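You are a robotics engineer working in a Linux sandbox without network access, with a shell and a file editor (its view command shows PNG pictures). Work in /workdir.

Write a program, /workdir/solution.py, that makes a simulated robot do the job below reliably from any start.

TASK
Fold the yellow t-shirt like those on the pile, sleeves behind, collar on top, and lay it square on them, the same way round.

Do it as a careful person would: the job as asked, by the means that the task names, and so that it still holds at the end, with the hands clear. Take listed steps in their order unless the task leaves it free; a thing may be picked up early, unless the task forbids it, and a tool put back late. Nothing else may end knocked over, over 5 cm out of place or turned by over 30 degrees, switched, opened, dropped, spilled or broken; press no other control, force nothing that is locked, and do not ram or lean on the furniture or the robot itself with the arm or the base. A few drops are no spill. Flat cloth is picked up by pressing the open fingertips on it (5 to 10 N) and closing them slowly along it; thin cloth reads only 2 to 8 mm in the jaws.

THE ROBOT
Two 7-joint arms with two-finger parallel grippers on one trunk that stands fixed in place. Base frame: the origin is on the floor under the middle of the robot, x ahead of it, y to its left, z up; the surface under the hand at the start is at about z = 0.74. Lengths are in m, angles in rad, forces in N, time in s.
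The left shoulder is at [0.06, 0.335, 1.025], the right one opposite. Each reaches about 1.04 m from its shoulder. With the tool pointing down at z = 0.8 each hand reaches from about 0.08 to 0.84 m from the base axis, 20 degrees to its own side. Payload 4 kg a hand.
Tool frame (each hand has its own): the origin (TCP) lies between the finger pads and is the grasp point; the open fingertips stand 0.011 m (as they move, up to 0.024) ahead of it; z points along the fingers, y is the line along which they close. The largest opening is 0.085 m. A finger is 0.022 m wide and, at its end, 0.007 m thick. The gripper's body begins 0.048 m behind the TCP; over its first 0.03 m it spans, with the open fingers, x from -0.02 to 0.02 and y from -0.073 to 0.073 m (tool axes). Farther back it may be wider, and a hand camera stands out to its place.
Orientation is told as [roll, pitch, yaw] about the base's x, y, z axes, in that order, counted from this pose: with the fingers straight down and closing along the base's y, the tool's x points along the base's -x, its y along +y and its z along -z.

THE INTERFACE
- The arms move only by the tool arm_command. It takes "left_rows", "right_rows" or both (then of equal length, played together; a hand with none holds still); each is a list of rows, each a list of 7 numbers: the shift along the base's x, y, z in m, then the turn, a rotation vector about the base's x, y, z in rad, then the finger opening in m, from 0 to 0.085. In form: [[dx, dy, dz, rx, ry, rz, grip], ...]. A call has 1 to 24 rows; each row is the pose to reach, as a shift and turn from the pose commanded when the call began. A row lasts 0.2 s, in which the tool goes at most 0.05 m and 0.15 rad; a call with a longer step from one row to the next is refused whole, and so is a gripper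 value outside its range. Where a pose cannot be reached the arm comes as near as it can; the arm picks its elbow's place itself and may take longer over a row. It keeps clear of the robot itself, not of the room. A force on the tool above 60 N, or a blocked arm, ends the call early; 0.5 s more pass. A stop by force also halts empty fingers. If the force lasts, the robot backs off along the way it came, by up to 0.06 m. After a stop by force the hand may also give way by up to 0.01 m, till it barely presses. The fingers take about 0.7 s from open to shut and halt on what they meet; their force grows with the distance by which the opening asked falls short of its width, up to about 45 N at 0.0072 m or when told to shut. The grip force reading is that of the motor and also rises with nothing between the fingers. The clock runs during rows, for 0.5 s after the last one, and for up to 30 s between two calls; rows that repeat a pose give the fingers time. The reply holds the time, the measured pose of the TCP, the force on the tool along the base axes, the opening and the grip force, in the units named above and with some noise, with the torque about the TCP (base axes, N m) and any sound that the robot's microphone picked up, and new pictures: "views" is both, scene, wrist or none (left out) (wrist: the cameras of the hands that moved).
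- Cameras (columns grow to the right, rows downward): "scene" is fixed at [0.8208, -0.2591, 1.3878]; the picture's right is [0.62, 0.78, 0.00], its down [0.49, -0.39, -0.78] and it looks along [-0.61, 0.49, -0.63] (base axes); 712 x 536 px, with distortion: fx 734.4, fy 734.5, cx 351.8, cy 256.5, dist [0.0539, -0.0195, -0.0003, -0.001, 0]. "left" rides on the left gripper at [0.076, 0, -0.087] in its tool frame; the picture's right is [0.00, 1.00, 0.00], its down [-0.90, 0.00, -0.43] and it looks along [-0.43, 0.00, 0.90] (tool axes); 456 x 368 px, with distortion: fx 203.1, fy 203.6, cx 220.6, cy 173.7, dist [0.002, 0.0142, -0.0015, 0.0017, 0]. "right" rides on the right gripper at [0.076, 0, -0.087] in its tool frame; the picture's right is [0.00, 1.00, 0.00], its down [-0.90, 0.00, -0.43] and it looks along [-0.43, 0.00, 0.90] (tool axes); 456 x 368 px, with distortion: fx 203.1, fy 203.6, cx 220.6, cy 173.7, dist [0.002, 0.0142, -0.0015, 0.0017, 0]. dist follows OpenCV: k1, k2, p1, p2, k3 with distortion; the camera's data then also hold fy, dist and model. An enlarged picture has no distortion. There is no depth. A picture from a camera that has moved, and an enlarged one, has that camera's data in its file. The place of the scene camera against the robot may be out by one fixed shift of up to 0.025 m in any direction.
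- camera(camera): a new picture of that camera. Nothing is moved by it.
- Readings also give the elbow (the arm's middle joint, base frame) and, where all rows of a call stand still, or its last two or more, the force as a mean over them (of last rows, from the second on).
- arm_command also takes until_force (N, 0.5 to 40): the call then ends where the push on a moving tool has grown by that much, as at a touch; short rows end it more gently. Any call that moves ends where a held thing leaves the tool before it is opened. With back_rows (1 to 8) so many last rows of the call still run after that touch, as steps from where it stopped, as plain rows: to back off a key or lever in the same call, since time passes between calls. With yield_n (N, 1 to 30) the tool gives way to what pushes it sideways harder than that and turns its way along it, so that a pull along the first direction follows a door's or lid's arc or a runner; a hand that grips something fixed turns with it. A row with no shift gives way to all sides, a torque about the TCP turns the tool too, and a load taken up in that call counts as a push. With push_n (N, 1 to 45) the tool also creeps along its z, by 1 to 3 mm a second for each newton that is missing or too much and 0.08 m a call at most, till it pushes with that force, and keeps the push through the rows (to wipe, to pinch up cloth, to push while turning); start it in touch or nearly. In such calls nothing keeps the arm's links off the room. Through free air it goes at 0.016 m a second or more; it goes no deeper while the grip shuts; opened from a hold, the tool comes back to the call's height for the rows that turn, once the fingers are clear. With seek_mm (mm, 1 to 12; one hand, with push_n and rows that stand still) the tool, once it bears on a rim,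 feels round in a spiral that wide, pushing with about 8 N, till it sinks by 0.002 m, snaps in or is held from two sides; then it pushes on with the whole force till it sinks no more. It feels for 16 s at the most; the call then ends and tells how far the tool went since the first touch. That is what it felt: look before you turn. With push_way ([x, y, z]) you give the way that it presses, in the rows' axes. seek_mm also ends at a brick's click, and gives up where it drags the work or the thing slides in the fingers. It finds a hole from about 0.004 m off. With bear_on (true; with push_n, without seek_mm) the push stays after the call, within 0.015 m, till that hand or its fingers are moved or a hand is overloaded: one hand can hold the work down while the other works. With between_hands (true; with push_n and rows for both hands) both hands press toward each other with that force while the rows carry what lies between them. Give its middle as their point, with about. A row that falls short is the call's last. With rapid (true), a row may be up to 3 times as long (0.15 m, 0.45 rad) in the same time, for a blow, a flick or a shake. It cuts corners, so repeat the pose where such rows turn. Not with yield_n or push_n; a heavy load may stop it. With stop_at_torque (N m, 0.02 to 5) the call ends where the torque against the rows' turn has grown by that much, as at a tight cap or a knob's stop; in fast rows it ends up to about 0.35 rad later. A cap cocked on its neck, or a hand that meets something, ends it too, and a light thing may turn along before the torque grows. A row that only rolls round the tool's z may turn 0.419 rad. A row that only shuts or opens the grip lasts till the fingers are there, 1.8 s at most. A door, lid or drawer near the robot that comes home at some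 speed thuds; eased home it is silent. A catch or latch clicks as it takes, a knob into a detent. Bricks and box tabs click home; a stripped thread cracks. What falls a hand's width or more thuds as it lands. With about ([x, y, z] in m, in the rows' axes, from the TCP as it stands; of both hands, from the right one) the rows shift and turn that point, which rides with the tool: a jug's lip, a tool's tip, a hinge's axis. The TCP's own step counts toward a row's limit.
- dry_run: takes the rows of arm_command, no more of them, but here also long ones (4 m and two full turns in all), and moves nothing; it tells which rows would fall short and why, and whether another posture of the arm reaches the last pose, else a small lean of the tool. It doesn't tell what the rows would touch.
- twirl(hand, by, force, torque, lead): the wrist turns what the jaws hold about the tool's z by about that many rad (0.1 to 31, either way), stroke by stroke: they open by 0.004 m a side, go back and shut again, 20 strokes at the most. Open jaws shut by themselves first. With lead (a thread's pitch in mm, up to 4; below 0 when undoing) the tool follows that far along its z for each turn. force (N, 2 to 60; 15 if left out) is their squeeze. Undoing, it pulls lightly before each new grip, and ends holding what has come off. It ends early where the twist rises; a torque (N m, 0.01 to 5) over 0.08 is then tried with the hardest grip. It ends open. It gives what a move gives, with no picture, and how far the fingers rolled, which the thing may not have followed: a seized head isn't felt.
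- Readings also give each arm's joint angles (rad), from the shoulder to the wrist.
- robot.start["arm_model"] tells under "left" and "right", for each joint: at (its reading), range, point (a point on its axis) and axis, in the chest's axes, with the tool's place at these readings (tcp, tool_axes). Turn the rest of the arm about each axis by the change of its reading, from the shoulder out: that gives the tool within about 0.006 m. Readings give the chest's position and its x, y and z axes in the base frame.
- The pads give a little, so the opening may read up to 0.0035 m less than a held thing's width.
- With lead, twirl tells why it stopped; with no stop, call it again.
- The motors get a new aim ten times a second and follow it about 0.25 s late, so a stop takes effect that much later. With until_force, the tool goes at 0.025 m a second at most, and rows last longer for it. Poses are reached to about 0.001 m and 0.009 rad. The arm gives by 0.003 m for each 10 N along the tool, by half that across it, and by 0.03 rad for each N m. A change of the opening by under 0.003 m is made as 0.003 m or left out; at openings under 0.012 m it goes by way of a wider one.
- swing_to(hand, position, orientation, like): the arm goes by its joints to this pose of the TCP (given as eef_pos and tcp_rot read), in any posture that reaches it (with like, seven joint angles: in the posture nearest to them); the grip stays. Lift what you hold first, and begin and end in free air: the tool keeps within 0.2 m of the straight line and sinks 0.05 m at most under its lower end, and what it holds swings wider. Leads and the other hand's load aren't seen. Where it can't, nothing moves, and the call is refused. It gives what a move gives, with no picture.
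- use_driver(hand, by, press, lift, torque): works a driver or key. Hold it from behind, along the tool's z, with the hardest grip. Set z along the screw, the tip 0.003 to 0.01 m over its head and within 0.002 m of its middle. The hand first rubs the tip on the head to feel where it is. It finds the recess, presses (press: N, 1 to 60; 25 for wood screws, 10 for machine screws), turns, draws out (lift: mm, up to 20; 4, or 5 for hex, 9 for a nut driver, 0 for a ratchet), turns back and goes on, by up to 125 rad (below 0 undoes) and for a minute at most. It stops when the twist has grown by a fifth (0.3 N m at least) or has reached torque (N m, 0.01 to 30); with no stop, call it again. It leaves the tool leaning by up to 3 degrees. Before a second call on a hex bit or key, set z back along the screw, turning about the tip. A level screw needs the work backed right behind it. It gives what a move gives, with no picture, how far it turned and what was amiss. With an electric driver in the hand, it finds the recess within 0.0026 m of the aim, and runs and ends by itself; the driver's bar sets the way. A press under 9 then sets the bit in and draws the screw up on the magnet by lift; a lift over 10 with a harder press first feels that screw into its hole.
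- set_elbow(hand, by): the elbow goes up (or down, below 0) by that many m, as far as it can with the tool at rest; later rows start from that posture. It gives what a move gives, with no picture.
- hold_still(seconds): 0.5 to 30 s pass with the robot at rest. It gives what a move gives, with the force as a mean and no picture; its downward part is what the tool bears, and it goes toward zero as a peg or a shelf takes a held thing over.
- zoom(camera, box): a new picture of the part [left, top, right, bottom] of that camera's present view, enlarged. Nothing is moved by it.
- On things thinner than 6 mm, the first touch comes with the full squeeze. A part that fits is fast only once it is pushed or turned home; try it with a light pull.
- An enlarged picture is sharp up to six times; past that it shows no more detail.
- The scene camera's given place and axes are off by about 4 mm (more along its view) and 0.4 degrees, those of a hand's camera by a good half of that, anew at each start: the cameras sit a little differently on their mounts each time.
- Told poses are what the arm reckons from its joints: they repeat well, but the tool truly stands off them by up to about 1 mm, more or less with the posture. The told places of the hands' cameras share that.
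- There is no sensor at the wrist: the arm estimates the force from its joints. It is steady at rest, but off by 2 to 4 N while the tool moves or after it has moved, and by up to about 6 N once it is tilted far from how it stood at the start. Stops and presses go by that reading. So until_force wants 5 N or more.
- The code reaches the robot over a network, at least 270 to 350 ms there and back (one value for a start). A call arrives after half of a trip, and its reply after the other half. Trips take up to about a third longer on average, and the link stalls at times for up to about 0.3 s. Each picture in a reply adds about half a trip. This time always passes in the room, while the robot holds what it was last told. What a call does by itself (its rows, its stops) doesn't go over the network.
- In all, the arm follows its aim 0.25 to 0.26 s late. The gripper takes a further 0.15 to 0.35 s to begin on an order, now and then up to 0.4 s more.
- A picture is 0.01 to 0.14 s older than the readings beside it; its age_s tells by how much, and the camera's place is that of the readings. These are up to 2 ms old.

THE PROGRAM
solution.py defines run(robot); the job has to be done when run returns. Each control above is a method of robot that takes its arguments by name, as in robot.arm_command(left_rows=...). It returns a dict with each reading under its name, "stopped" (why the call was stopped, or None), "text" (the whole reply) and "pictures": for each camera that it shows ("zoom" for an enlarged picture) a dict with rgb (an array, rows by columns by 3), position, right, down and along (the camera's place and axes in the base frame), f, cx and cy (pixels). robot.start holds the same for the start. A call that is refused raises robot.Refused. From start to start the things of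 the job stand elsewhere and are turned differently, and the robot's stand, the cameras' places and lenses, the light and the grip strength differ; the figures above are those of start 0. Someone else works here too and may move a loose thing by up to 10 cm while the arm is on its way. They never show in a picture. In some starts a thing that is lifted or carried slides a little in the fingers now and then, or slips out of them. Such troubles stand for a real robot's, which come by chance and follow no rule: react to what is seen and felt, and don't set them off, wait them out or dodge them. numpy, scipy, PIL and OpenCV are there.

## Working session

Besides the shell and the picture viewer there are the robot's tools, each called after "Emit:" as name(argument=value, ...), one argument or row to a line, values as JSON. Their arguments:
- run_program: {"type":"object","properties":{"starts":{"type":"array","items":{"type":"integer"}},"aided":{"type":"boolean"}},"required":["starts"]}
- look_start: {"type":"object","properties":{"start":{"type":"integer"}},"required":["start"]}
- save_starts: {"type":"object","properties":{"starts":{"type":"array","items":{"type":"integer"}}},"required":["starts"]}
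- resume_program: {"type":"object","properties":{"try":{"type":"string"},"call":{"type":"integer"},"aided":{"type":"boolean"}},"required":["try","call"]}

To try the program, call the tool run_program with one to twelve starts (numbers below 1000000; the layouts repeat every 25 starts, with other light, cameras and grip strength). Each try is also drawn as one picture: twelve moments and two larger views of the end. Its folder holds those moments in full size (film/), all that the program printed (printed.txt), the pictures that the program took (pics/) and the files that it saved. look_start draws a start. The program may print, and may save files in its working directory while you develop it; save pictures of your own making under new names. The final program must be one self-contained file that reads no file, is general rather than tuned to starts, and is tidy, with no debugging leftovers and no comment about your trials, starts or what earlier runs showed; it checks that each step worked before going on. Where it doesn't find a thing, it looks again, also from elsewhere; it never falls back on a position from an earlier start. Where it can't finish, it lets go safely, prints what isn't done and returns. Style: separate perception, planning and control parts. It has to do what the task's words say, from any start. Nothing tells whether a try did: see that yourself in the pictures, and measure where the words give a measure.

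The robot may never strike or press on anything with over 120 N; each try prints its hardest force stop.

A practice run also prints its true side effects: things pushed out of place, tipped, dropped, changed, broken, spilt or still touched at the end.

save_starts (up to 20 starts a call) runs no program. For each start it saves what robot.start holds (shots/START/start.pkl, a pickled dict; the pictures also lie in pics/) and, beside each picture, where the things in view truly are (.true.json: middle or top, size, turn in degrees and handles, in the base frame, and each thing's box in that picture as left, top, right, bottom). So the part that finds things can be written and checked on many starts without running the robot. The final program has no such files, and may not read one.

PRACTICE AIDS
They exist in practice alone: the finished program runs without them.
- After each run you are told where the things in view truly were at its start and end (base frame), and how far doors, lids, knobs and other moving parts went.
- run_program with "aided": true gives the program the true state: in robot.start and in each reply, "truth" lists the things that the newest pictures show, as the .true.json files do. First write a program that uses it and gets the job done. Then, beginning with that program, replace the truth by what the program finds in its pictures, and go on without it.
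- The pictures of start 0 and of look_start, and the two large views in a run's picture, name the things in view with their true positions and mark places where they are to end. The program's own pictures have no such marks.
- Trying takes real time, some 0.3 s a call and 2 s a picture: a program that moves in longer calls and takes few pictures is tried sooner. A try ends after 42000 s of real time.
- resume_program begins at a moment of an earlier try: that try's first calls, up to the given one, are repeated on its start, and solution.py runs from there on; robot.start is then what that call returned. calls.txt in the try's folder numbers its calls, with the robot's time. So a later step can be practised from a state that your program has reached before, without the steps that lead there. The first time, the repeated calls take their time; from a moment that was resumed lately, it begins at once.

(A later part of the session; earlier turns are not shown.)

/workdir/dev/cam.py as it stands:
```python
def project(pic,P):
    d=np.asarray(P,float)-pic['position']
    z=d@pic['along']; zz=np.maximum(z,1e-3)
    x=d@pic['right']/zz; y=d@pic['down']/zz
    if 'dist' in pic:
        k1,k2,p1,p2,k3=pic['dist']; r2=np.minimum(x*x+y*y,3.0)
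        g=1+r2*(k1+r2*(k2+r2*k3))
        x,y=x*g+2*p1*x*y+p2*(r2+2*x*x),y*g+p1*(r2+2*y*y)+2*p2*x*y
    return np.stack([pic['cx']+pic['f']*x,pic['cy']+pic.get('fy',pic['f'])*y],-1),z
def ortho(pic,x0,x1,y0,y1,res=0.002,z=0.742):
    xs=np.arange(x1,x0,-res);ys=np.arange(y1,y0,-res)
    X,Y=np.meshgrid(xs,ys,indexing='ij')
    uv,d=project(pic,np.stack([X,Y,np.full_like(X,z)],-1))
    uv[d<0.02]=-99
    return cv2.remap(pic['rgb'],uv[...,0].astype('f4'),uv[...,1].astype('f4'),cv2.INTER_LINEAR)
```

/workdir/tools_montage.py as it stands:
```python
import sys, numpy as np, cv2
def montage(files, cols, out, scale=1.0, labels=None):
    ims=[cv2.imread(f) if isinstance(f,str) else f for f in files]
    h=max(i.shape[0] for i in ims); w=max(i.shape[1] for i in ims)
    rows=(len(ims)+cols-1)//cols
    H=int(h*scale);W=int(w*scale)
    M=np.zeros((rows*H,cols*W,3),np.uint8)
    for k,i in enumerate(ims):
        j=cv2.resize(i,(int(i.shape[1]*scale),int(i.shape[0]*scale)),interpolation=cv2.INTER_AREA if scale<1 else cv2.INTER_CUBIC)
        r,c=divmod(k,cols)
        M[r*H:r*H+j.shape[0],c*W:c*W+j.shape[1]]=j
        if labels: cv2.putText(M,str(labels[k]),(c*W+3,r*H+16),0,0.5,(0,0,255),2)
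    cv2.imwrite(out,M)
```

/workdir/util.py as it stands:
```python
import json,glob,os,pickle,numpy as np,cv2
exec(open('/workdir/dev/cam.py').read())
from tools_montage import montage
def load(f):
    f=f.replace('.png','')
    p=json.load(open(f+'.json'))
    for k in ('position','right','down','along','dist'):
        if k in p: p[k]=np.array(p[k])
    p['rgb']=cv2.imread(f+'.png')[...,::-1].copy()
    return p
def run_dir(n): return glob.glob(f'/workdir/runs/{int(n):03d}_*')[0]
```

Emit:
run_program(
  starts=[0,8,14,17,21,23,13,1,19,24,16,4],
  aided=true,
)

```text
start 0: the program ran to its end; ended at 62 s after 31 calls; force stops 0; side effects: none; picture: runs/006_start0/film.png
truly, at the start (base frame, m): yellow t-shirt middle [0.563, 0.125, 0.775], its own corners (two of the hem, then the upper outer ends) [[0.49, 0.157, 0.742], [0.569, 0.148, 0.742], [0.546, 0.025, 0.741], [0.532, 0.213, 0.743]], the middle of its top edge [0.633, 0.045, 0.742], 18% lying open; folded yellow t-shirt middle [0.506, -0.404, 0.771], turned -67.0 degrees; folded yellow t-shirt middle [0.514, -0.395, 0.75], turned -69.0 degrees
truly, at the end (base frame, m): yellow t-shirt middle [0.585, 0.056, 0.747], its own corners (two of the hem, then the upper outer ends) [[0.831, 0.224, 0.742], [0.833, -0.097, 0.747], [0.465, -0.18, 0.751], [0.456, 0.243, 0.744]], the middle of its top edge [0.435, 0.048, 0.742], 85% lying open
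0 rule 0 style 0 closing2 0 away 0.045
open 0.57 hem 0.335
open 0.85

start 8: the program ran to its end; ended at 38 s after 17 calls; force stops 0; side effects: none; picture: runs/006_start8/film.png
truly, at the start (base frame, m): yellow t-shirt middle [0.43, 0.047, 0.775], its own corners (two of the hem, then the upper outer ends) [[0.356, 0.019, 0.742], [0.418, 0.067, 0.742], [0.486, -0.037, 0.741], [0.346, 0.088, 0.743]], the middle of its top edge [0.536, 0.037, 0.742], 18% lying open
truly, at the end (base frame, m): yellow t-shirt middle [0.36, 0.05, 0.755], its own corners (two of the hem, then the upper outer ends) [[0.419, -0.143, 0.742], [0.395, -0.16, 0.745], [0.509, 0.093, 0.744], [0.395, 0.153, 0.765]], the middle of its top edge [0.44, 0.101, 0.774], 34% lying open
8 rule 1 style 1 closing2 0 away 0.03
open 0.34 hem 0.029

start 14: the program ran to its end; ended at 67 s after 29 calls; force stops 0; side effects: none; picture: runs/006_start14/film.png
truly, at the start (base frame, m): yellow t-shirt middle [0.45, 0.037, 0.775], its own corners (two of the hem, then the upper outer ends) [[0.375, 0.01, 0.742], [0.438, 0.058, 0.742], [0.506, -0.047, 0.741], [0.366, 0.08, 0.743]], the middle of its top edge [0.556, 0.028, 0.742], 18% lying open
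truly, at the end (base frame, m): yellow t-shirt middle [0.477, -0.007, 0.745], its own corners (two of the hem, then the upper outer ends) [[0.311, 0.162, 0.756], [0.311, -0.164, 0.749], [0.62, -0.18, 0.757], [0.585, 0.147, 0.752]], the middle of its top edge [0.688, -0.011, 0.742], 82% lying open
14 rule 0 style 2 closing2 0 toward 0.045
open 0.48 hem 0.231
open 0.82

start 17: the program ran to its end; ended at 63 s after 31 calls; force stops 0; side effects: none; picture: runs/006_start17/film.png
truly, at the start (base frame, m): yellow t-shirt middle [0.479, 0.072, 0.775], its own corners (two of the hem, then the upper outer ends) [[0.406, 0.104, 0.742], [0.484, 0.095, 0.742], [0.46, -0.028, 0.741], [0.447, 0.16, 0.743]], the middle of its top edge [0.548, -0.009, 0.742], 18% lying open
truly, at the end (base frame, m): yellow t-shirt middle [0.486, 0.04, 0.746], its own corners (two of the hem, then the upper outer ends) [[0.322, 0.148, 0.76], [0.316, -0.101, 0.746], [0.606, -0.194, 0.746], [0.602, 0.268, 0.749]], the middle of its top edge [0.692, 0.042, 0.742], 79% lying open
17 rule 1 style 0 closing2 0 toward 0.03
open 0.53 hem 0.285
open 0.79

start 21: the program ran to its end; ended at 39 s after 17 calls; force stops 0; side effects: none; picture: runs/006_start21/film.png
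truly, at the start (base frame, m): yellow t-shirt middle [0.494, 0.033, 0.775], its own corners (two of the hem, then the upper outer ends) [[0.416, 0.052, 0.742], [0.495, 0.057, 0.742], [0.493, -0.068, 0.741], [0.447, 0.115, 0.743]], the middle of its top edge [0.577, -0.034, 0.742], 18% lying open
truly, at the end (base frame, m): yellow t-shirt middle [0.33, 0.008, 0.756], its own corners (two of the hem, then the upper outer ends) [[0.382, -0.065, 0.75], [0.392, -0.113, 0.751], [0.305, -0.153, 0.776], [0.328, 0.172, 0.767]], the middle of its top edge [0.456, 0.019, 0.742], 32% lying open
21 rule 0 style 1 closing2 45 away 0.045
open 0.32 hem 0.049

start 23: the program ran to its end; ended at 66 s after 29 calls; force stops 0; side effects: none; picture: runs/006_start23/film.png
truly, at the start (base frame, m): yellow t-shirt middle [0.516, -0.032, 0.775], its own corners (two of the hem, then the upper outer ends) [[0.44, -0.01, 0.742], [0.519, -0.008, 0.742], [0.511, -0.133, 0.741], [0.473, 0.051, 0.743]], the middle of its top edge [0.596, -0.103, 0.742], 18% lying open; folded yellow t-shirt middle [0.586, -0.534, 0.771], turned -62.0 degrees; folded yellow t-shirt middle [0.592, -0.526, 0.75], turned -64.0 degrees
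truly, at the end (base frame, m): yellow t-shirt middle [0.615, 0.024, 0.746], its own corners (two of the hem, then the upper outer ends) [[0.858, 0.18, 0.749], [0.865, -0.148, 0.751], [0.475, -0.193, 0.75], [0.501, 0.27, 0.746]], the middle of its top edge [0.473, 0.018, 0.742], 85% lying open
23 rule 1 style 2 closing2 45 away 0.03
open 0.61 hem 0.329
open 0.85

start 13: the program ran to its end; ended at 23 s after 19 calls; force stops 0; side effects: none; picture: runs/006_start13/film.png
truly, at the start (base frame, m): yellow t-shirt middle [0.473, -0.043, 0.775], its own corners (two of the hem, then the upper outer ends) [[0.393, -0.048, 0.742], [0.467, -0.019, 0.742], [0.503, -0.139, 0.741], [0.404, 0.021, 0.743]], the middle of its top edge [0.572, -0.082, 0.742], 18% lying open; folded yellow t-shirt middle [0.517, -0.749, 0.771], turned -60.0 degrees; folded yellow t-shirt middle [0.523, -0.74, 0.75], turned -62.0 degrees
truly, at the end (base frame, m): yellow t-shirt middle [0.473, -0.043, 0.775], its own corners (two of the hem, then the upper outer ends) [[0.393, -0.048, 0.742], [0.467, -0.019, 0.742], [0.503, -0.139, 0.741], [0.404, 0.021, 0.743]], the middle of its top edge [0.572, -0.082, 0.742], 18% lying open; folded yellow t-shirt middle [0.517, -0.749, 0.771], turned -60.0 degrees; folded yellow t-shirt middle [0.523, -0.74, 0.75], turned -62.0 degrees
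13 rule 0 style 0 closing2 45 toward 0.045
open 0.18 hem 0.079

start 1: the program ran to its end; ended at 42 s after 17 calls; force stops 0; side effects: none; picture: runs/006_start1/film.png
truly, at the start (base frame, m): yellow t-shirt middle [0.523, -0.071, 0.775], its own corners (two of the hem, then the upper outer ends) [[0.444, -0.078, 0.742], [0.517, -0.047, 0.742], [0.556, -0.166, 0.741], [0.453, -0.009, 0.743]], the middle of its top edge [0.624, -0.107, 0.742], 18% lying open
truly, at the end (base frame, m): yellow t-shirt middle [0.44, -0.046, 0.753], its own corners (two of the hem, then the upper outer ends) [[0.579, 0.01, 0.741], [0.592, -0.142, 0.742], [0.325, -0.225, 0.757], [0.432, -0.025, 0.787]], the middle of its top edge [0.498, -0.072, 0.775], 46% lying open
1 rule 1 style 1 closing2 45 toward 0.03
open 0.46 hem 0.153

start 19: the program ran to its end; ended at 37 s after 17 calls; force stops 0; side effects: none; picture: runs/006_start19/film.png
truly, at the start (base frame, m): yellow t-shirt middle [0.544, -0.084, 0.775], its own corners (two of the hem, then the upper outer ends) [[0.464, -0.08, 0.742], [0.541, -0.06, 0.742], [0.562, -0.183, 0.741], [0.483, -0.012, 0.743]], the middle of its top edge [0.638, -0.134, 0.742], 18% lying open
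truly, at the end (base frame, m): yellow t-shirt middle [0.374, -0.017, 0.756], its own corners (two of the hem, then the upper outer ends) [[0.464, -0.075, 0.746], [0.419, -0.125, 0.751], [0.367, -0.205, 0.759], [0.364, 0.18, 0.754]], the middle of its top edge [0.469, 0.0, 0.742], 31% lying open
19 rule 0 style 2 closing2 90 away 0.045
open 0.31 hem 0.067

start 24: the program ran to its end; ended at 64 s after 31 calls; force stops 0; side effects: none; picture: runs/006_start24/film.png
truly, at the start (base frame, m): yellow t-shirt middle [0.623, 0.055, 0.775], its own corners (two of the hem, then the upper outer ends) [[0.551, 0.089, 0.742], [0.629, 0.078, 0.742], [0.602, -0.044, 0.741], [0.594, 0.144, 0.743]], the middle of its top edge [0.69, -0.028, 0.742], 18% lying open; folded yellow t-shirt middle [0.561, -0.511, 0.771], turned -88.0 degrees; folded yellow t-shirt middle [0.57, -0.505, 0.75], turned -90.0 degrees
truly, at the end (base frame, m): yellow t-shirt middle [0.716, 0.01, 0.75], its own corners (two of the hem, then the upper outer ends) [[0.935, 0.146, 0.744], [0.939, -0.15, 0.742], [0.594, -0.174, 0.744], [0.61, 0.102, 0.773]], the middle of its top edge [0.562, 0.012, 0.742], 71% lying open
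24 rule 1 style 0 closing2 90 away 0.03
open 0.53 hem 0.298
open 0.71

start 16: the program ran to its end; ended at 38 s after 17 calls; force stops 0; side effects: none; picture: runs/006_start16/film.png
truly, at the start (base frame, m): yellow t-shirt middle [0.562, -0.183, 0.775], its own corners (two of the hem, then the upper outer ends) [[0.482, -0.187, 0.742], [0.556, -0.159, 0.742], [0.59, -0.28, 0.741], [0.494, -0.118, 0.743]], the middle of its top edge [0.66, -0.223, 0.742], 18% lying open
truly, at the end (base frame, m): yellow t-shirt middle [0.439, -0.096, 0.757], its own corners (two of the hem, then the upper outer ends) [[0.463, -0.161, 0.748], [0.493, -0.214, 0.745], [0.419, -0.265, 0.765], [0.463, 0.077, 0.741]], the middle of its top edge [0.567, -0.089, 0.742], 34% lying open
16 rule 0 style 1 closing2 90 toward 0.045
open 0.34 hem 0.061

start 4: the program ran to its end; ended at 38 s after 17 calls; force stops 0; side effects: none; picture: runs/006_start4/film.png
truly, at the start (base frame, m): yellow t-shirt middle [0.604, 0.136, 0.775], its own corners (two of the hem, then the upper outer ends) [[0.526, 0.153, 0.742], [0.604, 0.16, 0.742], [0.606, 0.035, 0.741], [0.555, 0.216, 0.743]], the middle of its top edge [0.688, 0.071, 0.742], 18% lying open
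truly, at the end (base frame, m): yellow t-shirt middle [0.461, 0.034, 0.756], its own corners (two of the hem, then the upper outer ends) [[0.561, -0.035, 0.742], [0.524, -0.068, 0.756], [0.464, -0.125, 0.776], [0.475, 0.197, 0.753]], the middle of its top edge [0.555, 0.08, 0.742], 28% lying open
4 rule 1 style 2 closing2 90 toward 0.03
open 0.28 hem 0.05
```

```bash
cd /workdir; cat > ov.py <<'E'
"""ov.py run [starts]: top views of every survey (pairs of raw hand pictures)"""
import sys
from util import *
def surveys(d):
    fs=sorted(glob.glob(d+'/pics/*.png'))[3:]
    out=[]
    for i,f in enumerate(fs):
        if f.endswith('_left.png') and i+1<len(fs) and fs[i+1].endswith('_right.png'): out.append((f,fs[i+1],[g for g in fs[i+2:i+4] if 'zoom' in g]))
    return out
def merged(files,x0,x1,y0,y1,res,z=0.744):
    im=None
    for f in files:
        p=load(f); o=ortho(p,x0,x1,y0,y1,res,z)
        if im is None: im=o
        else:
            m=cv2.erode((o.max(-1)>70).astype('u1'),np.ones((5,5)))>0; im[m]=o[m]
    return im[...,::-1].copy()
if __name__=='__main__':
    ims=[];lab=[]
    for d in sorted(glob.glob(f'runs/{sys.argv[1]}_*'),key=lambda d:int(d.split('start')[1])):
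        if len(sys.argv)>2 and d.split('start')[1] not in sys.argv[2:]: continue
        for k,(l,r,z) in enumerate(surveys(d)[1:]):
            c=(load(l)['position']+load(r)['position'])/2
            ims.append(merged([r,l]+z[::-1],c[0]-0.36,c[0]+0.32,c[1]-0.34,c[1]+0.34,0.0019)); lab.append(d.split('start')[1]+f'/{k}')
    montage(ims,min(5,len(ims)),'tmp/a.png',1.0,lab)
E
python3 ov.py 006; grep -h '   !' runs/006_*/log.txt | cut -c1-250 | sort | uniq -c | sort -rn | head -20; grep -E "^[0-9]|##" runs/006_start23/log.txt | grep -v -E "zoom|camera" | cut -c1-110
```

```text
      5    ! stopped in row 2 (right hand): the force on the tool changed by as much as was asked; the commanded pose now lies on the row's line, as far along as the tool got
      4    ! stopped in row 1 (right hand): the force on the tool changed by as much as was asked; the commanded pose now lies on the row's line, as far along as the tool got
      4    ! stopped in row 1 (left hand): the force on the tool changed by as much as was asked; the commanded pose now lies on the row's line, as far along as the tool got
      3    ! stopped in row 2 (left hand): the force on the tool changed by as much as was asked; the commanded pose now lies on the row's line, as far along as the tool got
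      2    ! right hand out of reach, approached as far as the arm can: row 1 (row 1: joint 6, 7 at its end (1 is at the shoulder); short by 0.018 m and 0.122 rad)
      2    ! right hand out of reach, approached as far as the arm can: row 1 (row 1: joint 6, 7 at its end (1 is at the shoulder); short by 0.01 m and 0.122 rad)
      1    ! right hand out of reach, approached as far as the arm can: row 9 (row 9: joint 4 at its end (1 is at the shoulder); short by 0.013 m and 0.0 rad)
      1    ! right hand out of reach, approached as far as the arm can: row 6 (row 6: joint 6, 7 at its end (1 is at the shoulder); short by 0.035 m and 0.0 rad)
      1    ! right hand out of reach, approached as far as the arm can: row 3 (row 3: joint 6, 7 at its end (1 is at the shoulder); short by 0.001 m and 0.087 rad)
      1    ! right hand out of reach, approached as far as the arm can: row 1 (row 1: joint 6, 7 at its end (1 is at the shoulder); short by 0.019 m and 0.122 rad)
      1    ! right hand out of reach, approached as far as the arm can: row 1 (row 1: joint 6, 7 at its end (1 is at the shoulder); short by 0.015 m and 0.122 rad)
      1    ! right hand out of reach, approached as far as the arm can: row 1 (row 1: joint 6, 7 at its end (1 is at the shoulder); short by 0.014 m and 0.122 rad)
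      1    ! right hand out of reach, approached as far as the arm can: row 1 (row 1: joint 6, 7 at its end (1 is at the shoulder); short by 0.012 m and 0.122 rad)
      1    ! left hand out of reach, approached as far as the arm can: row 9 (row 9: joint 4 at its end (1 is at the shoulder); short by 0.013 m and 0.0 rad)
1 [10s 3.3] arm_command {'left_rows': 8, 'right_rows': 8}
2 [16s 5.4] arm_command {'left_rows': 5, 'right_rows': 5}
## tips {'left': array([0.477     , 0.04921739]), 'right': array([ 0.517     , -0.12833333])}
## P [0.477, 0.049, 0.765, 77.696, -12.0, 0.0, 0.045] [0.517, -0.128, 0.765, -77.304, -12.0, 0.0, 0.045]
7 [36s 11.1] arm_command {'left_rows': 11, 'right_rows': 11}
8 [323s 16.1] arm_command {'left_rows': 13, 'right_rows': 13}
9 [555s 19.8] arm_command {'left_rows': 15, 'right_rows': 15}
10 [727s 23.4] arm_command {'left_rows': 3, 'right_rows': 3, 'until_force': 5}
## half 0.206 tension 4.094
11 [917s 27.2] arm_command {'left_rows': 11, 'right_rows': 11}
12 [1009s 30.5] arm_command {'left_rows': 9, 'right_rows': 9}
13 [1016s 33.0] arm_command {'left_rows': 8, 'right_rows': 8}
## P [0.587, 0.158, 0.765, 44.826, 0.0, 0.0, 0.03] [0.586, -0.141, 0.765, -45.174, 0.0, 0.0, 0.03]
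18 [1030s 37.1] arm_command {'left_rows': 8, 'right_rows': 8}
19 [1242s 45.6] arm_command {'left_rows': 13, 'right_rows': 13}
20 [1330s 49.2] arm_command {'left_rows': 13, 'right_rows': 13}
22 [1387s 52.2] arm_command {'left_rows': 2, 'right_rows': 2, 'until_force': 5}
## half 0.177 tension 2.351
23 [1483s 56.8] arm_command {'left_rows': 18, 'right_rows': 18}
24 [1516s 60.1] arm_command {'left_rows': 9, 'right_rows': 9}
25 [1522s 63.8] arm_command {'left_rows': 11, 'right_rows': 11}
```

View /workdir/tmp/a.png

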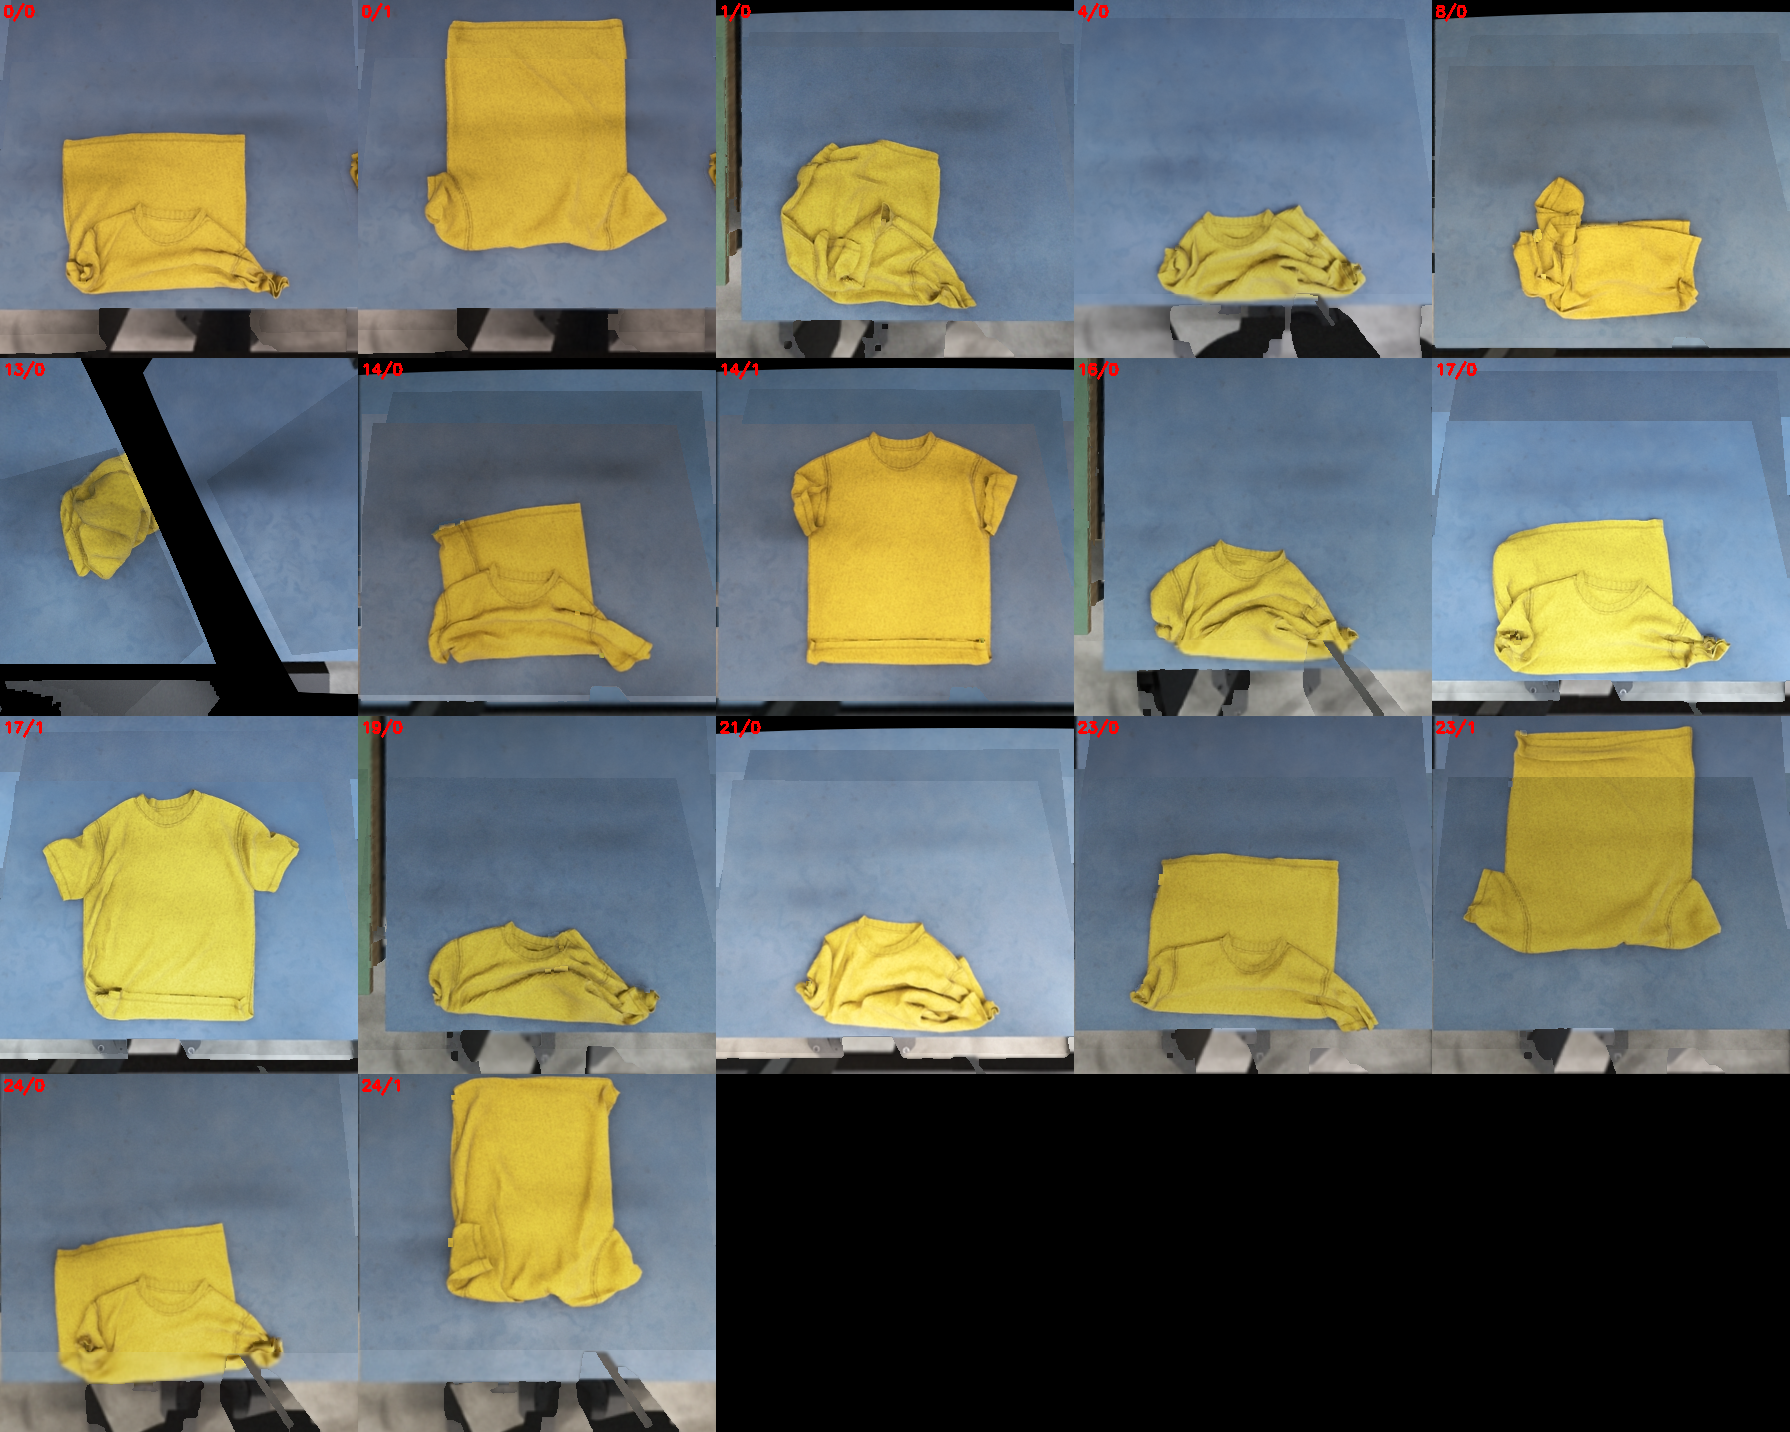

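```bash
cd /workdir; for i in 0 21 16 19 4 8 1; do echo == $i; grep -A4 -E "^(8|9|10|11) \[" runs/006_start$i/log.txt | grep -E "^   [lrT] " | sed -e 's/ q\[.*//' | awk 'NR>=1 && NR<=9' | cut -c1-150; done | head -75; echo; grep -v "   T" runs/006_start13/log.txt | head -24 | cut -c1-170
```

```text
== 0
   l [0.5354, 0.2054, 0.7683] [0, -12, -86] F[-0.5, -1.3, 6.6] o0.0452 0.7
   r [0.5472, 0.0332, 0.7665] [0, -12, 105] F[0.1, 0.8, 3.9] o0.0452 0.5
   T [[0.49, 0.157, 0.742], [0.569, 0.148, 0.742], [0.546, 0.025, 0.741], [0.532, 0.213, 0.741]] n[0.633, 0.045, 0.742] open0.17 top0.867
   l [0.5367, 0.2052, 0.7706] [0, -12, -86] F[0.3, -0.7, 8.7] o0.0077 40.1
   r [0.5489, 0.0332, 0.7689] [-1, -12, 105] F[2.4, 1.5, 5.7] o0.0044 44.5
   T [[0.49, 0.157, 0.742], [0.571, 0.144, 0.742], [0.548, 0.031, 0.742], [0.536, 0.215, 0.747]] n[0.633, 0.045, 0.742] open0.16 top0.861
   l [0.6307, 0.2069, 1.0948] [0, 9, 173] F[1.3, -0.8, -1.3] o0.0065 35.2
   r [0.6299, -0.094, 1.0968] [0, 9, -167] F[-0.6, 0.4, -1.6] o0.0044 45.3
   T [[0.662, 0.259, 0.832], [0.619, -0.003, 0.779], [0.642, -0.092, 1.073], [0.651, 0.204, 1.077]] n[0.624, 0.077, 0.9] open0.14 top1.092
== 21
   l [0.4526, 0.1083, 0.7713] [0, -12, -96] F[1.0, -0.4, 5.3] o0.0081 22.2
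   r [0.4938, -0.0595, 0.7691] [0, -12, 104] F[-0.2, 1.2, 0.8] o0.0051 43.7
   T [[0.415, 0.052, 0.742], [0.495, 0.058, 0.742], [0.494, -0.066, 0.749], [0.453, 0.11, 0.746]] n[0.578, -0.028, 0.742] open0.16 top0.851
   l [0.5929, 0.1611, 1.0982] [0, 9, 170] F[-0.6, -1.7, -0.6] o0.0069 16.0
   r [0.5945, -0.1378, 1.1007] [0, 9, -168] F[0.1, 2.8, -1.6] o0.0051 43.7
   T [[0.544, -0.055, 0.911], [0.577, -0.105, 0.959], [0.61, -0.136, 1.084], [0.608, 0.158, 1.076]] n[0.609, 0.03, 0.909] open0.16 top1.099
   l [0.5926, 0.174, 1.0988] [1, 9, 171] F[-0.4, -4.1, -0.3] o0.0069 16.6
   r [0.5941, -0.1514, 1.099] [-1, 9, -169] F[0.6, 6.7, -0.1] o0.0051 43.9
   T [[0.534, -0.051, 0.926], [0.574, -0.109, 0.959], [0.609, -0.15, 1.083], [0.607, 0.171, 1.077]] n[0.609, 0.032, 0.916] open0.17 top1.099
== 16
   l [0.5022, -0.1234, 0.7727] [0, -12, -114] F[-0.1, -0.4, 2.4] o0.0038 33.1
   r [0.5882, -0.2728, 0.7692] [0, -12, 120] F[1.6, 1.0, 4.4] o0.0061 14.6
   T [[0.482, -0.187, 0.742], [0.556, -0.159, 0.742], [0.593, -0.282, 0.741], [0.495, -0.117, 0.741]] n[0.66, -0.219, 0.742] open0.17 top0.847
   l [0.6943, 0.0536, 1.0962] [0, 21, 166] F[0.3, -3.5, -2.7] o0.0038 32.6
   r [0.6957, -0.2452, 1.0991] [0, 12, -175] F[-0.4, 2.0, 1.0] o0.0051 32.7
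   T [[0.639, -0.156, 0.929], [0.678, -0.203, 0.961], [0.716, -0.251, 1.074], [0.72, 0.074, 1.013]] n[0.735, -0.081, 0.916] open0.18 top1.096
   l [0.6931, 0.0646, 1.0963] [0, 20, 166] F[-2.7, -5.0, -1.4] o0.0038 32.5
   r [0.696, -0.2551, 1.1004] [0, 12, -176] F[0.5, 4.8, 1.3] o0.0051 32.6
   T [[0.652, -0.163, 0.947], [0.679, -0.214, 0.96], [0.716, -0.262, 1.076], [0.713, 0.083, 1.013]] n[0.721, -0.072, 0.919] open0.17 top1.097
== 19
   l [0.49, -0.0183, 0.7715] [0, -12, -105] F[2.8, 0.5, 6.9] o0.0053 41.8
   r [0.5604, -0.1744, 0.7695] [0, -12, 115] F[-0.2, 2.1, 0.5] o0.0072 5.8
   T [[0.464, -0.08, 0.742], [0.54, -0.06, 0.741], [0.562, -0.179, 0.743], [0.487, -0.015, 0.741]] n[0.639, -0.126, 0.742] open0.16 top0.848
   l [0.6405, 0.1479, 1.0973] [0, 9, 169] F[1.0, -1.7, 0.4] o0.0043 41.9
   r [0.6416, -0.1515, 1.0992] [1, 9, -169] F[0.5, -0.1, -4.1] o0.0043 42.0
   T [[0.612, -0.075, 0.9], [0.624, -0.115, 0.963], [0.661, -0.151, 1.069], [0.654, 0.146, 1.065]] n[0.675, 0.009, 0.916] open0.18 top1.094
   l [0.6408, 0.19, 1.099] [0, 9, 172] F[0.2, -3.2, -0.3] o0.0043 42.1
   r [0.6414, -0.1944, 1.0999] [-1, 9, -172] F[0.9, 2.7, -3.1] o0.0048 41.6
   T [[0.604, -0.065, 0.932], [0.623, -0.121, 0.979], [0.661, -0.193, 1.069], [0.654, 0.189, 1.067]] n[0.642, 0.021, 0.947] open0.17 top1.095
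== 4
   l [0.5773, 0.2196, 0.7709] [0, -12, -80] F[-1.4, 0.1, 7.3] o0.0064 13.2
   r [0.6098, 0.0459, 0.7687] [0, -12, 101] F[3.3, -0.9, 2.4] o0.0068 19.7
   T [[0.526, 0.153, 0.742], [0.604, 0.16, 0.742], [0.61, 0.039, 0.753], [0.566, 0.217, 0.74]] n[0.688, 0.071, 0.742] open0.16 top0.86
   l [0.7446, 0.2068, 1.0971] [0, 21, 174] F[-1.6, -0.2, -0.8] o0.0053 24.6
   r [0.7444, -0.094, 1.0993] [0, 24, -168] F[2.7, 1.7, -1.0] o0.0064 17.3
   T [[0.727, -0.028, 0.887], [0.747, -0.062, 0.955], [0.761, -0.092, 1.092], [0.771, 0.188, 1.052]] n[0.754, 0.083, 0.928] open0.14 top1.1
   l [0.7435, 0.2329, 1.0977] [0, 20, 175] F[-1.2, -1.8, -1.1] o0.0053 24.2
   r [0.7434, -0.1228, 1.0996] [-1, 23, -170] F[2.7, 4.7, 0.4] o0.0064 18.4
   T [[0.707, -0.018, 0.911], [0.746, -0.068, 0.964], [0.76, -0.121, 1.092], [0.771, 0.215, 1.053]] n[0.761, 0.089, 0.952] open0.15 top1.1
== 8
   l [0.4252, 0.1243, 0.7707] [0, -12, -99] F[2.2, -0.8, 3.1] o0.0059 10.3
   r [0.4413, -0.0383, 0.7701] [0, -12, 106] F[0.2, -1.5, 0.1] o0.0067 16.1
   T [[0.355, 0.019, 0.742], [0.417, 0.065, 0.742], [0.476, -0.039, 0.741], [0.352, 0.102, 0.742]] n[0.536, 0.045, 0.742] open0.18 top0.824
   l [0.5931, 0.1399, 1.0993] [0, 9, 168] F[-0.4, -14.3, -1.5] o0.0048 26.3
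   r [0.5932, -0.1393, 1.1011] [-1, 9, -168] F[-1.2, 14.0, 1.3] o0.0067 16.3
   T [[0.564, -0.134, 0.929], [0.597, -0.156, 0.971], [0.594, 0.061, 0.862], [0.63, 0.15, 0.998]] n[0.649, 0.115, 0.944] open0.15 top1.105
   l [0.5935, 0.1403, 1.0987] [0, 9, 168] F[-0.3, -9.3, -0.8] o0.0045 26.2
   r [0.5933, -0.1407, 1.1018] [-1, 10, -168] F[-0.5, 10.1, 1.1] o0.0059 13.6
   T [[0.553, -0.136, 0.925], [0.611, -0.158, 0.969], [0.587, 0.081, 0.85], [0.632, 0.148, 0.996]] n[0.648, 0.122, 0.938] open0.16 top1.105
== 1
   l [0.5234, 0.0057, 0.7704] [0, -12, -102] F[1.3, 0.4, 0.3] o0.004 22.0
   r [0.561, -0.1601, 0.7698] [0, -12, 103] F[0.2, -0.6, 0.2] o0.006 12.9
   T [[0.443, -0.079, 0.742], [0.515, -0.05, 0.743], [0.561, -0.162, 0.75], [0.457, -0.004, 0.742]] n[0.625, -0.097, 0.742] open0.17 top0.84
   l [0.643, 0.0312, 1.0993] [1, 16, 163] F[2.2, -21.7, -0.5] o0.0043 22.3
   r [0.6455, -0.236, 1.1029] [-2, 10, -174] F[-0.2, 19.4, -0.7] o0.0076 16.2
   T [[0.602, -0.003, 0.759], [0.6, -0.142, 0.826], [0.656, -0.235, 1.084], [0.699, 0.023, 1.01]] n[0.688, -0.06, 0.932] open0.14 top1.096
   l [0.6408, 0.025, 1.1004] [2, 16, 163] F[2.1, -12.8, -1.8] o0.0036 21.7
   r [0.6441, -0.2298, 1.1059] [-3, 10, -174] F[-0.4, 13.2, -0.9] o0.0065 13.5
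   T [[0.589, 0.005, 0.754], [0.584, -0.15, 0.822], [0.655, -0.228, 1.087], [0.695, 0.016, 1.01]] n[0.689, -0.064, 0.931] open0.14 top1.098

1 [6s 2.0] arm_command {'left_rows': 8, 'right_rows': 8}
   l [0.3739, 0.0327, 1.0381] [0, 0, 68] F[0.2, -2.2, 1.3] o0.0852 0.1 q[1.1, 0.3, 0.5, 1.5, -0.2, 1.3, 1.4]
   r [0.502, -0.4118, 1.0534] [0, 0, -62] F[0.1, 1.4, 0.1] o0.0852 0.1 q[0.5, 1.1, 2.1, 1.4, -1.1, 2.1, -3.1]
   ! right hand out of reach, approached as far as the arm can: row 3 (row 3: joint 6, 7 at its end (1 is at the shoulder); short by 0.001 m and 0.087 rad)
2 [10s 3.2] arm_command {'left_rows': 16, 'right_rows': 16}
   l [0.3775, 0.0367, 1.0512] [0, 1, 74] F[1.5, -1.1, -0.1] o0.0852 0.0 q[1.1, 0.3, 0.5, 1.5, -0.2, 1.4, 1.3]
   r [0.5004, -0.4127, 1.0541] [0, 0, -63] F[0.8, 1.1, -0.3] o0.0852 0.0 q[0.5, 1.1, 2.1, 1.4, -1.1, 2.1, -3.1]
   ! right hand out of reach, approached as far as the arm can: row 1 (row 1: joint 6, 7 at its end (1 is at the shoulder); short by 0.019 m and 0.122 rad)
3 [12s None] camera {'camera': 'left'}
4 [14s None] camera {'camera': 'right'}
5 [17s None] zoom {'camera': 'left', 'box': [200, 40, 330, 150]}
6 [19s None] zoom {'camera': 'right', 'box': [110, 40, 240, 150]}
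## tips {'right': array([ 0.5006138 , -0.13136416]), 'left': array([0.40986537, 0.01555965])}
## P [0.41, 0.016, 0.765, 71.702, -12.0, 0.0, 0.045] [0.501, -0.131, 0.765, -58.298, -12.0, 0.0, 0.045]
7 [24s 7.0] arm_command {'left_rows': 24, 'right_rows': 24}
   l [0.3785, 0.0358, 1.0456] [0, 0, 82] F[0.0, -0.2, 1.0] o0.0852 0.0 q[1.1, 0.3, 0.5, 1.5, -0.2, 1.4, 1.1]
   r [0.4995, -0.4121, 1.0528] [0, 0, -63] F[0.8, 1.5, -0.7] o0.0852 0.1 q[0.5, 1.1, 2.1, 1.5, -1.1, 2.0, -3.1]
   ! right hand out of reach, approached as far as the arm can: row 1 (row 1: joint 6, 7 at its end (1 is at the shoulder); short by 0.012 m and 0.122 rad)
8 [28s 8.5] arm_command {'left_rows': 24, 'right_rows': 24}
   l [0.38, 0.0346, 1.0345] [0, -1, 89] F[-0.4, -1.5, 1.5] o0.0451 0.0 q[1.1, 0.3, 0.5, 1.5, -0.2, 1.3, 1.0]
   r [0.4986, -0.4115, 1.0517] [0, -1, -63] F[1.4, 0.7, -1.6] o0.0451 0.1 q[0.5, 1.1, 2.1, 1.5, -1.1, 2.0, -3.1]
   ! right hand out of reach, approached as far as the arm can: row 1 (row 1: joint 6, 7 at its end (1 is at the shoulder); short by 0.015 m and 0.122 rad)
9 [33s 10.3] arm_command {'left_rows': 1, 'right_rows': 1}
   l [0.38, 0.0346, 1.0347] [0, -1, 89] F[-0.5, -1.4, 1.7] o0.0 32.8 q[1.1, 0.3, 0.5, 1.5, -0.2, 1.3, 1.0]
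```

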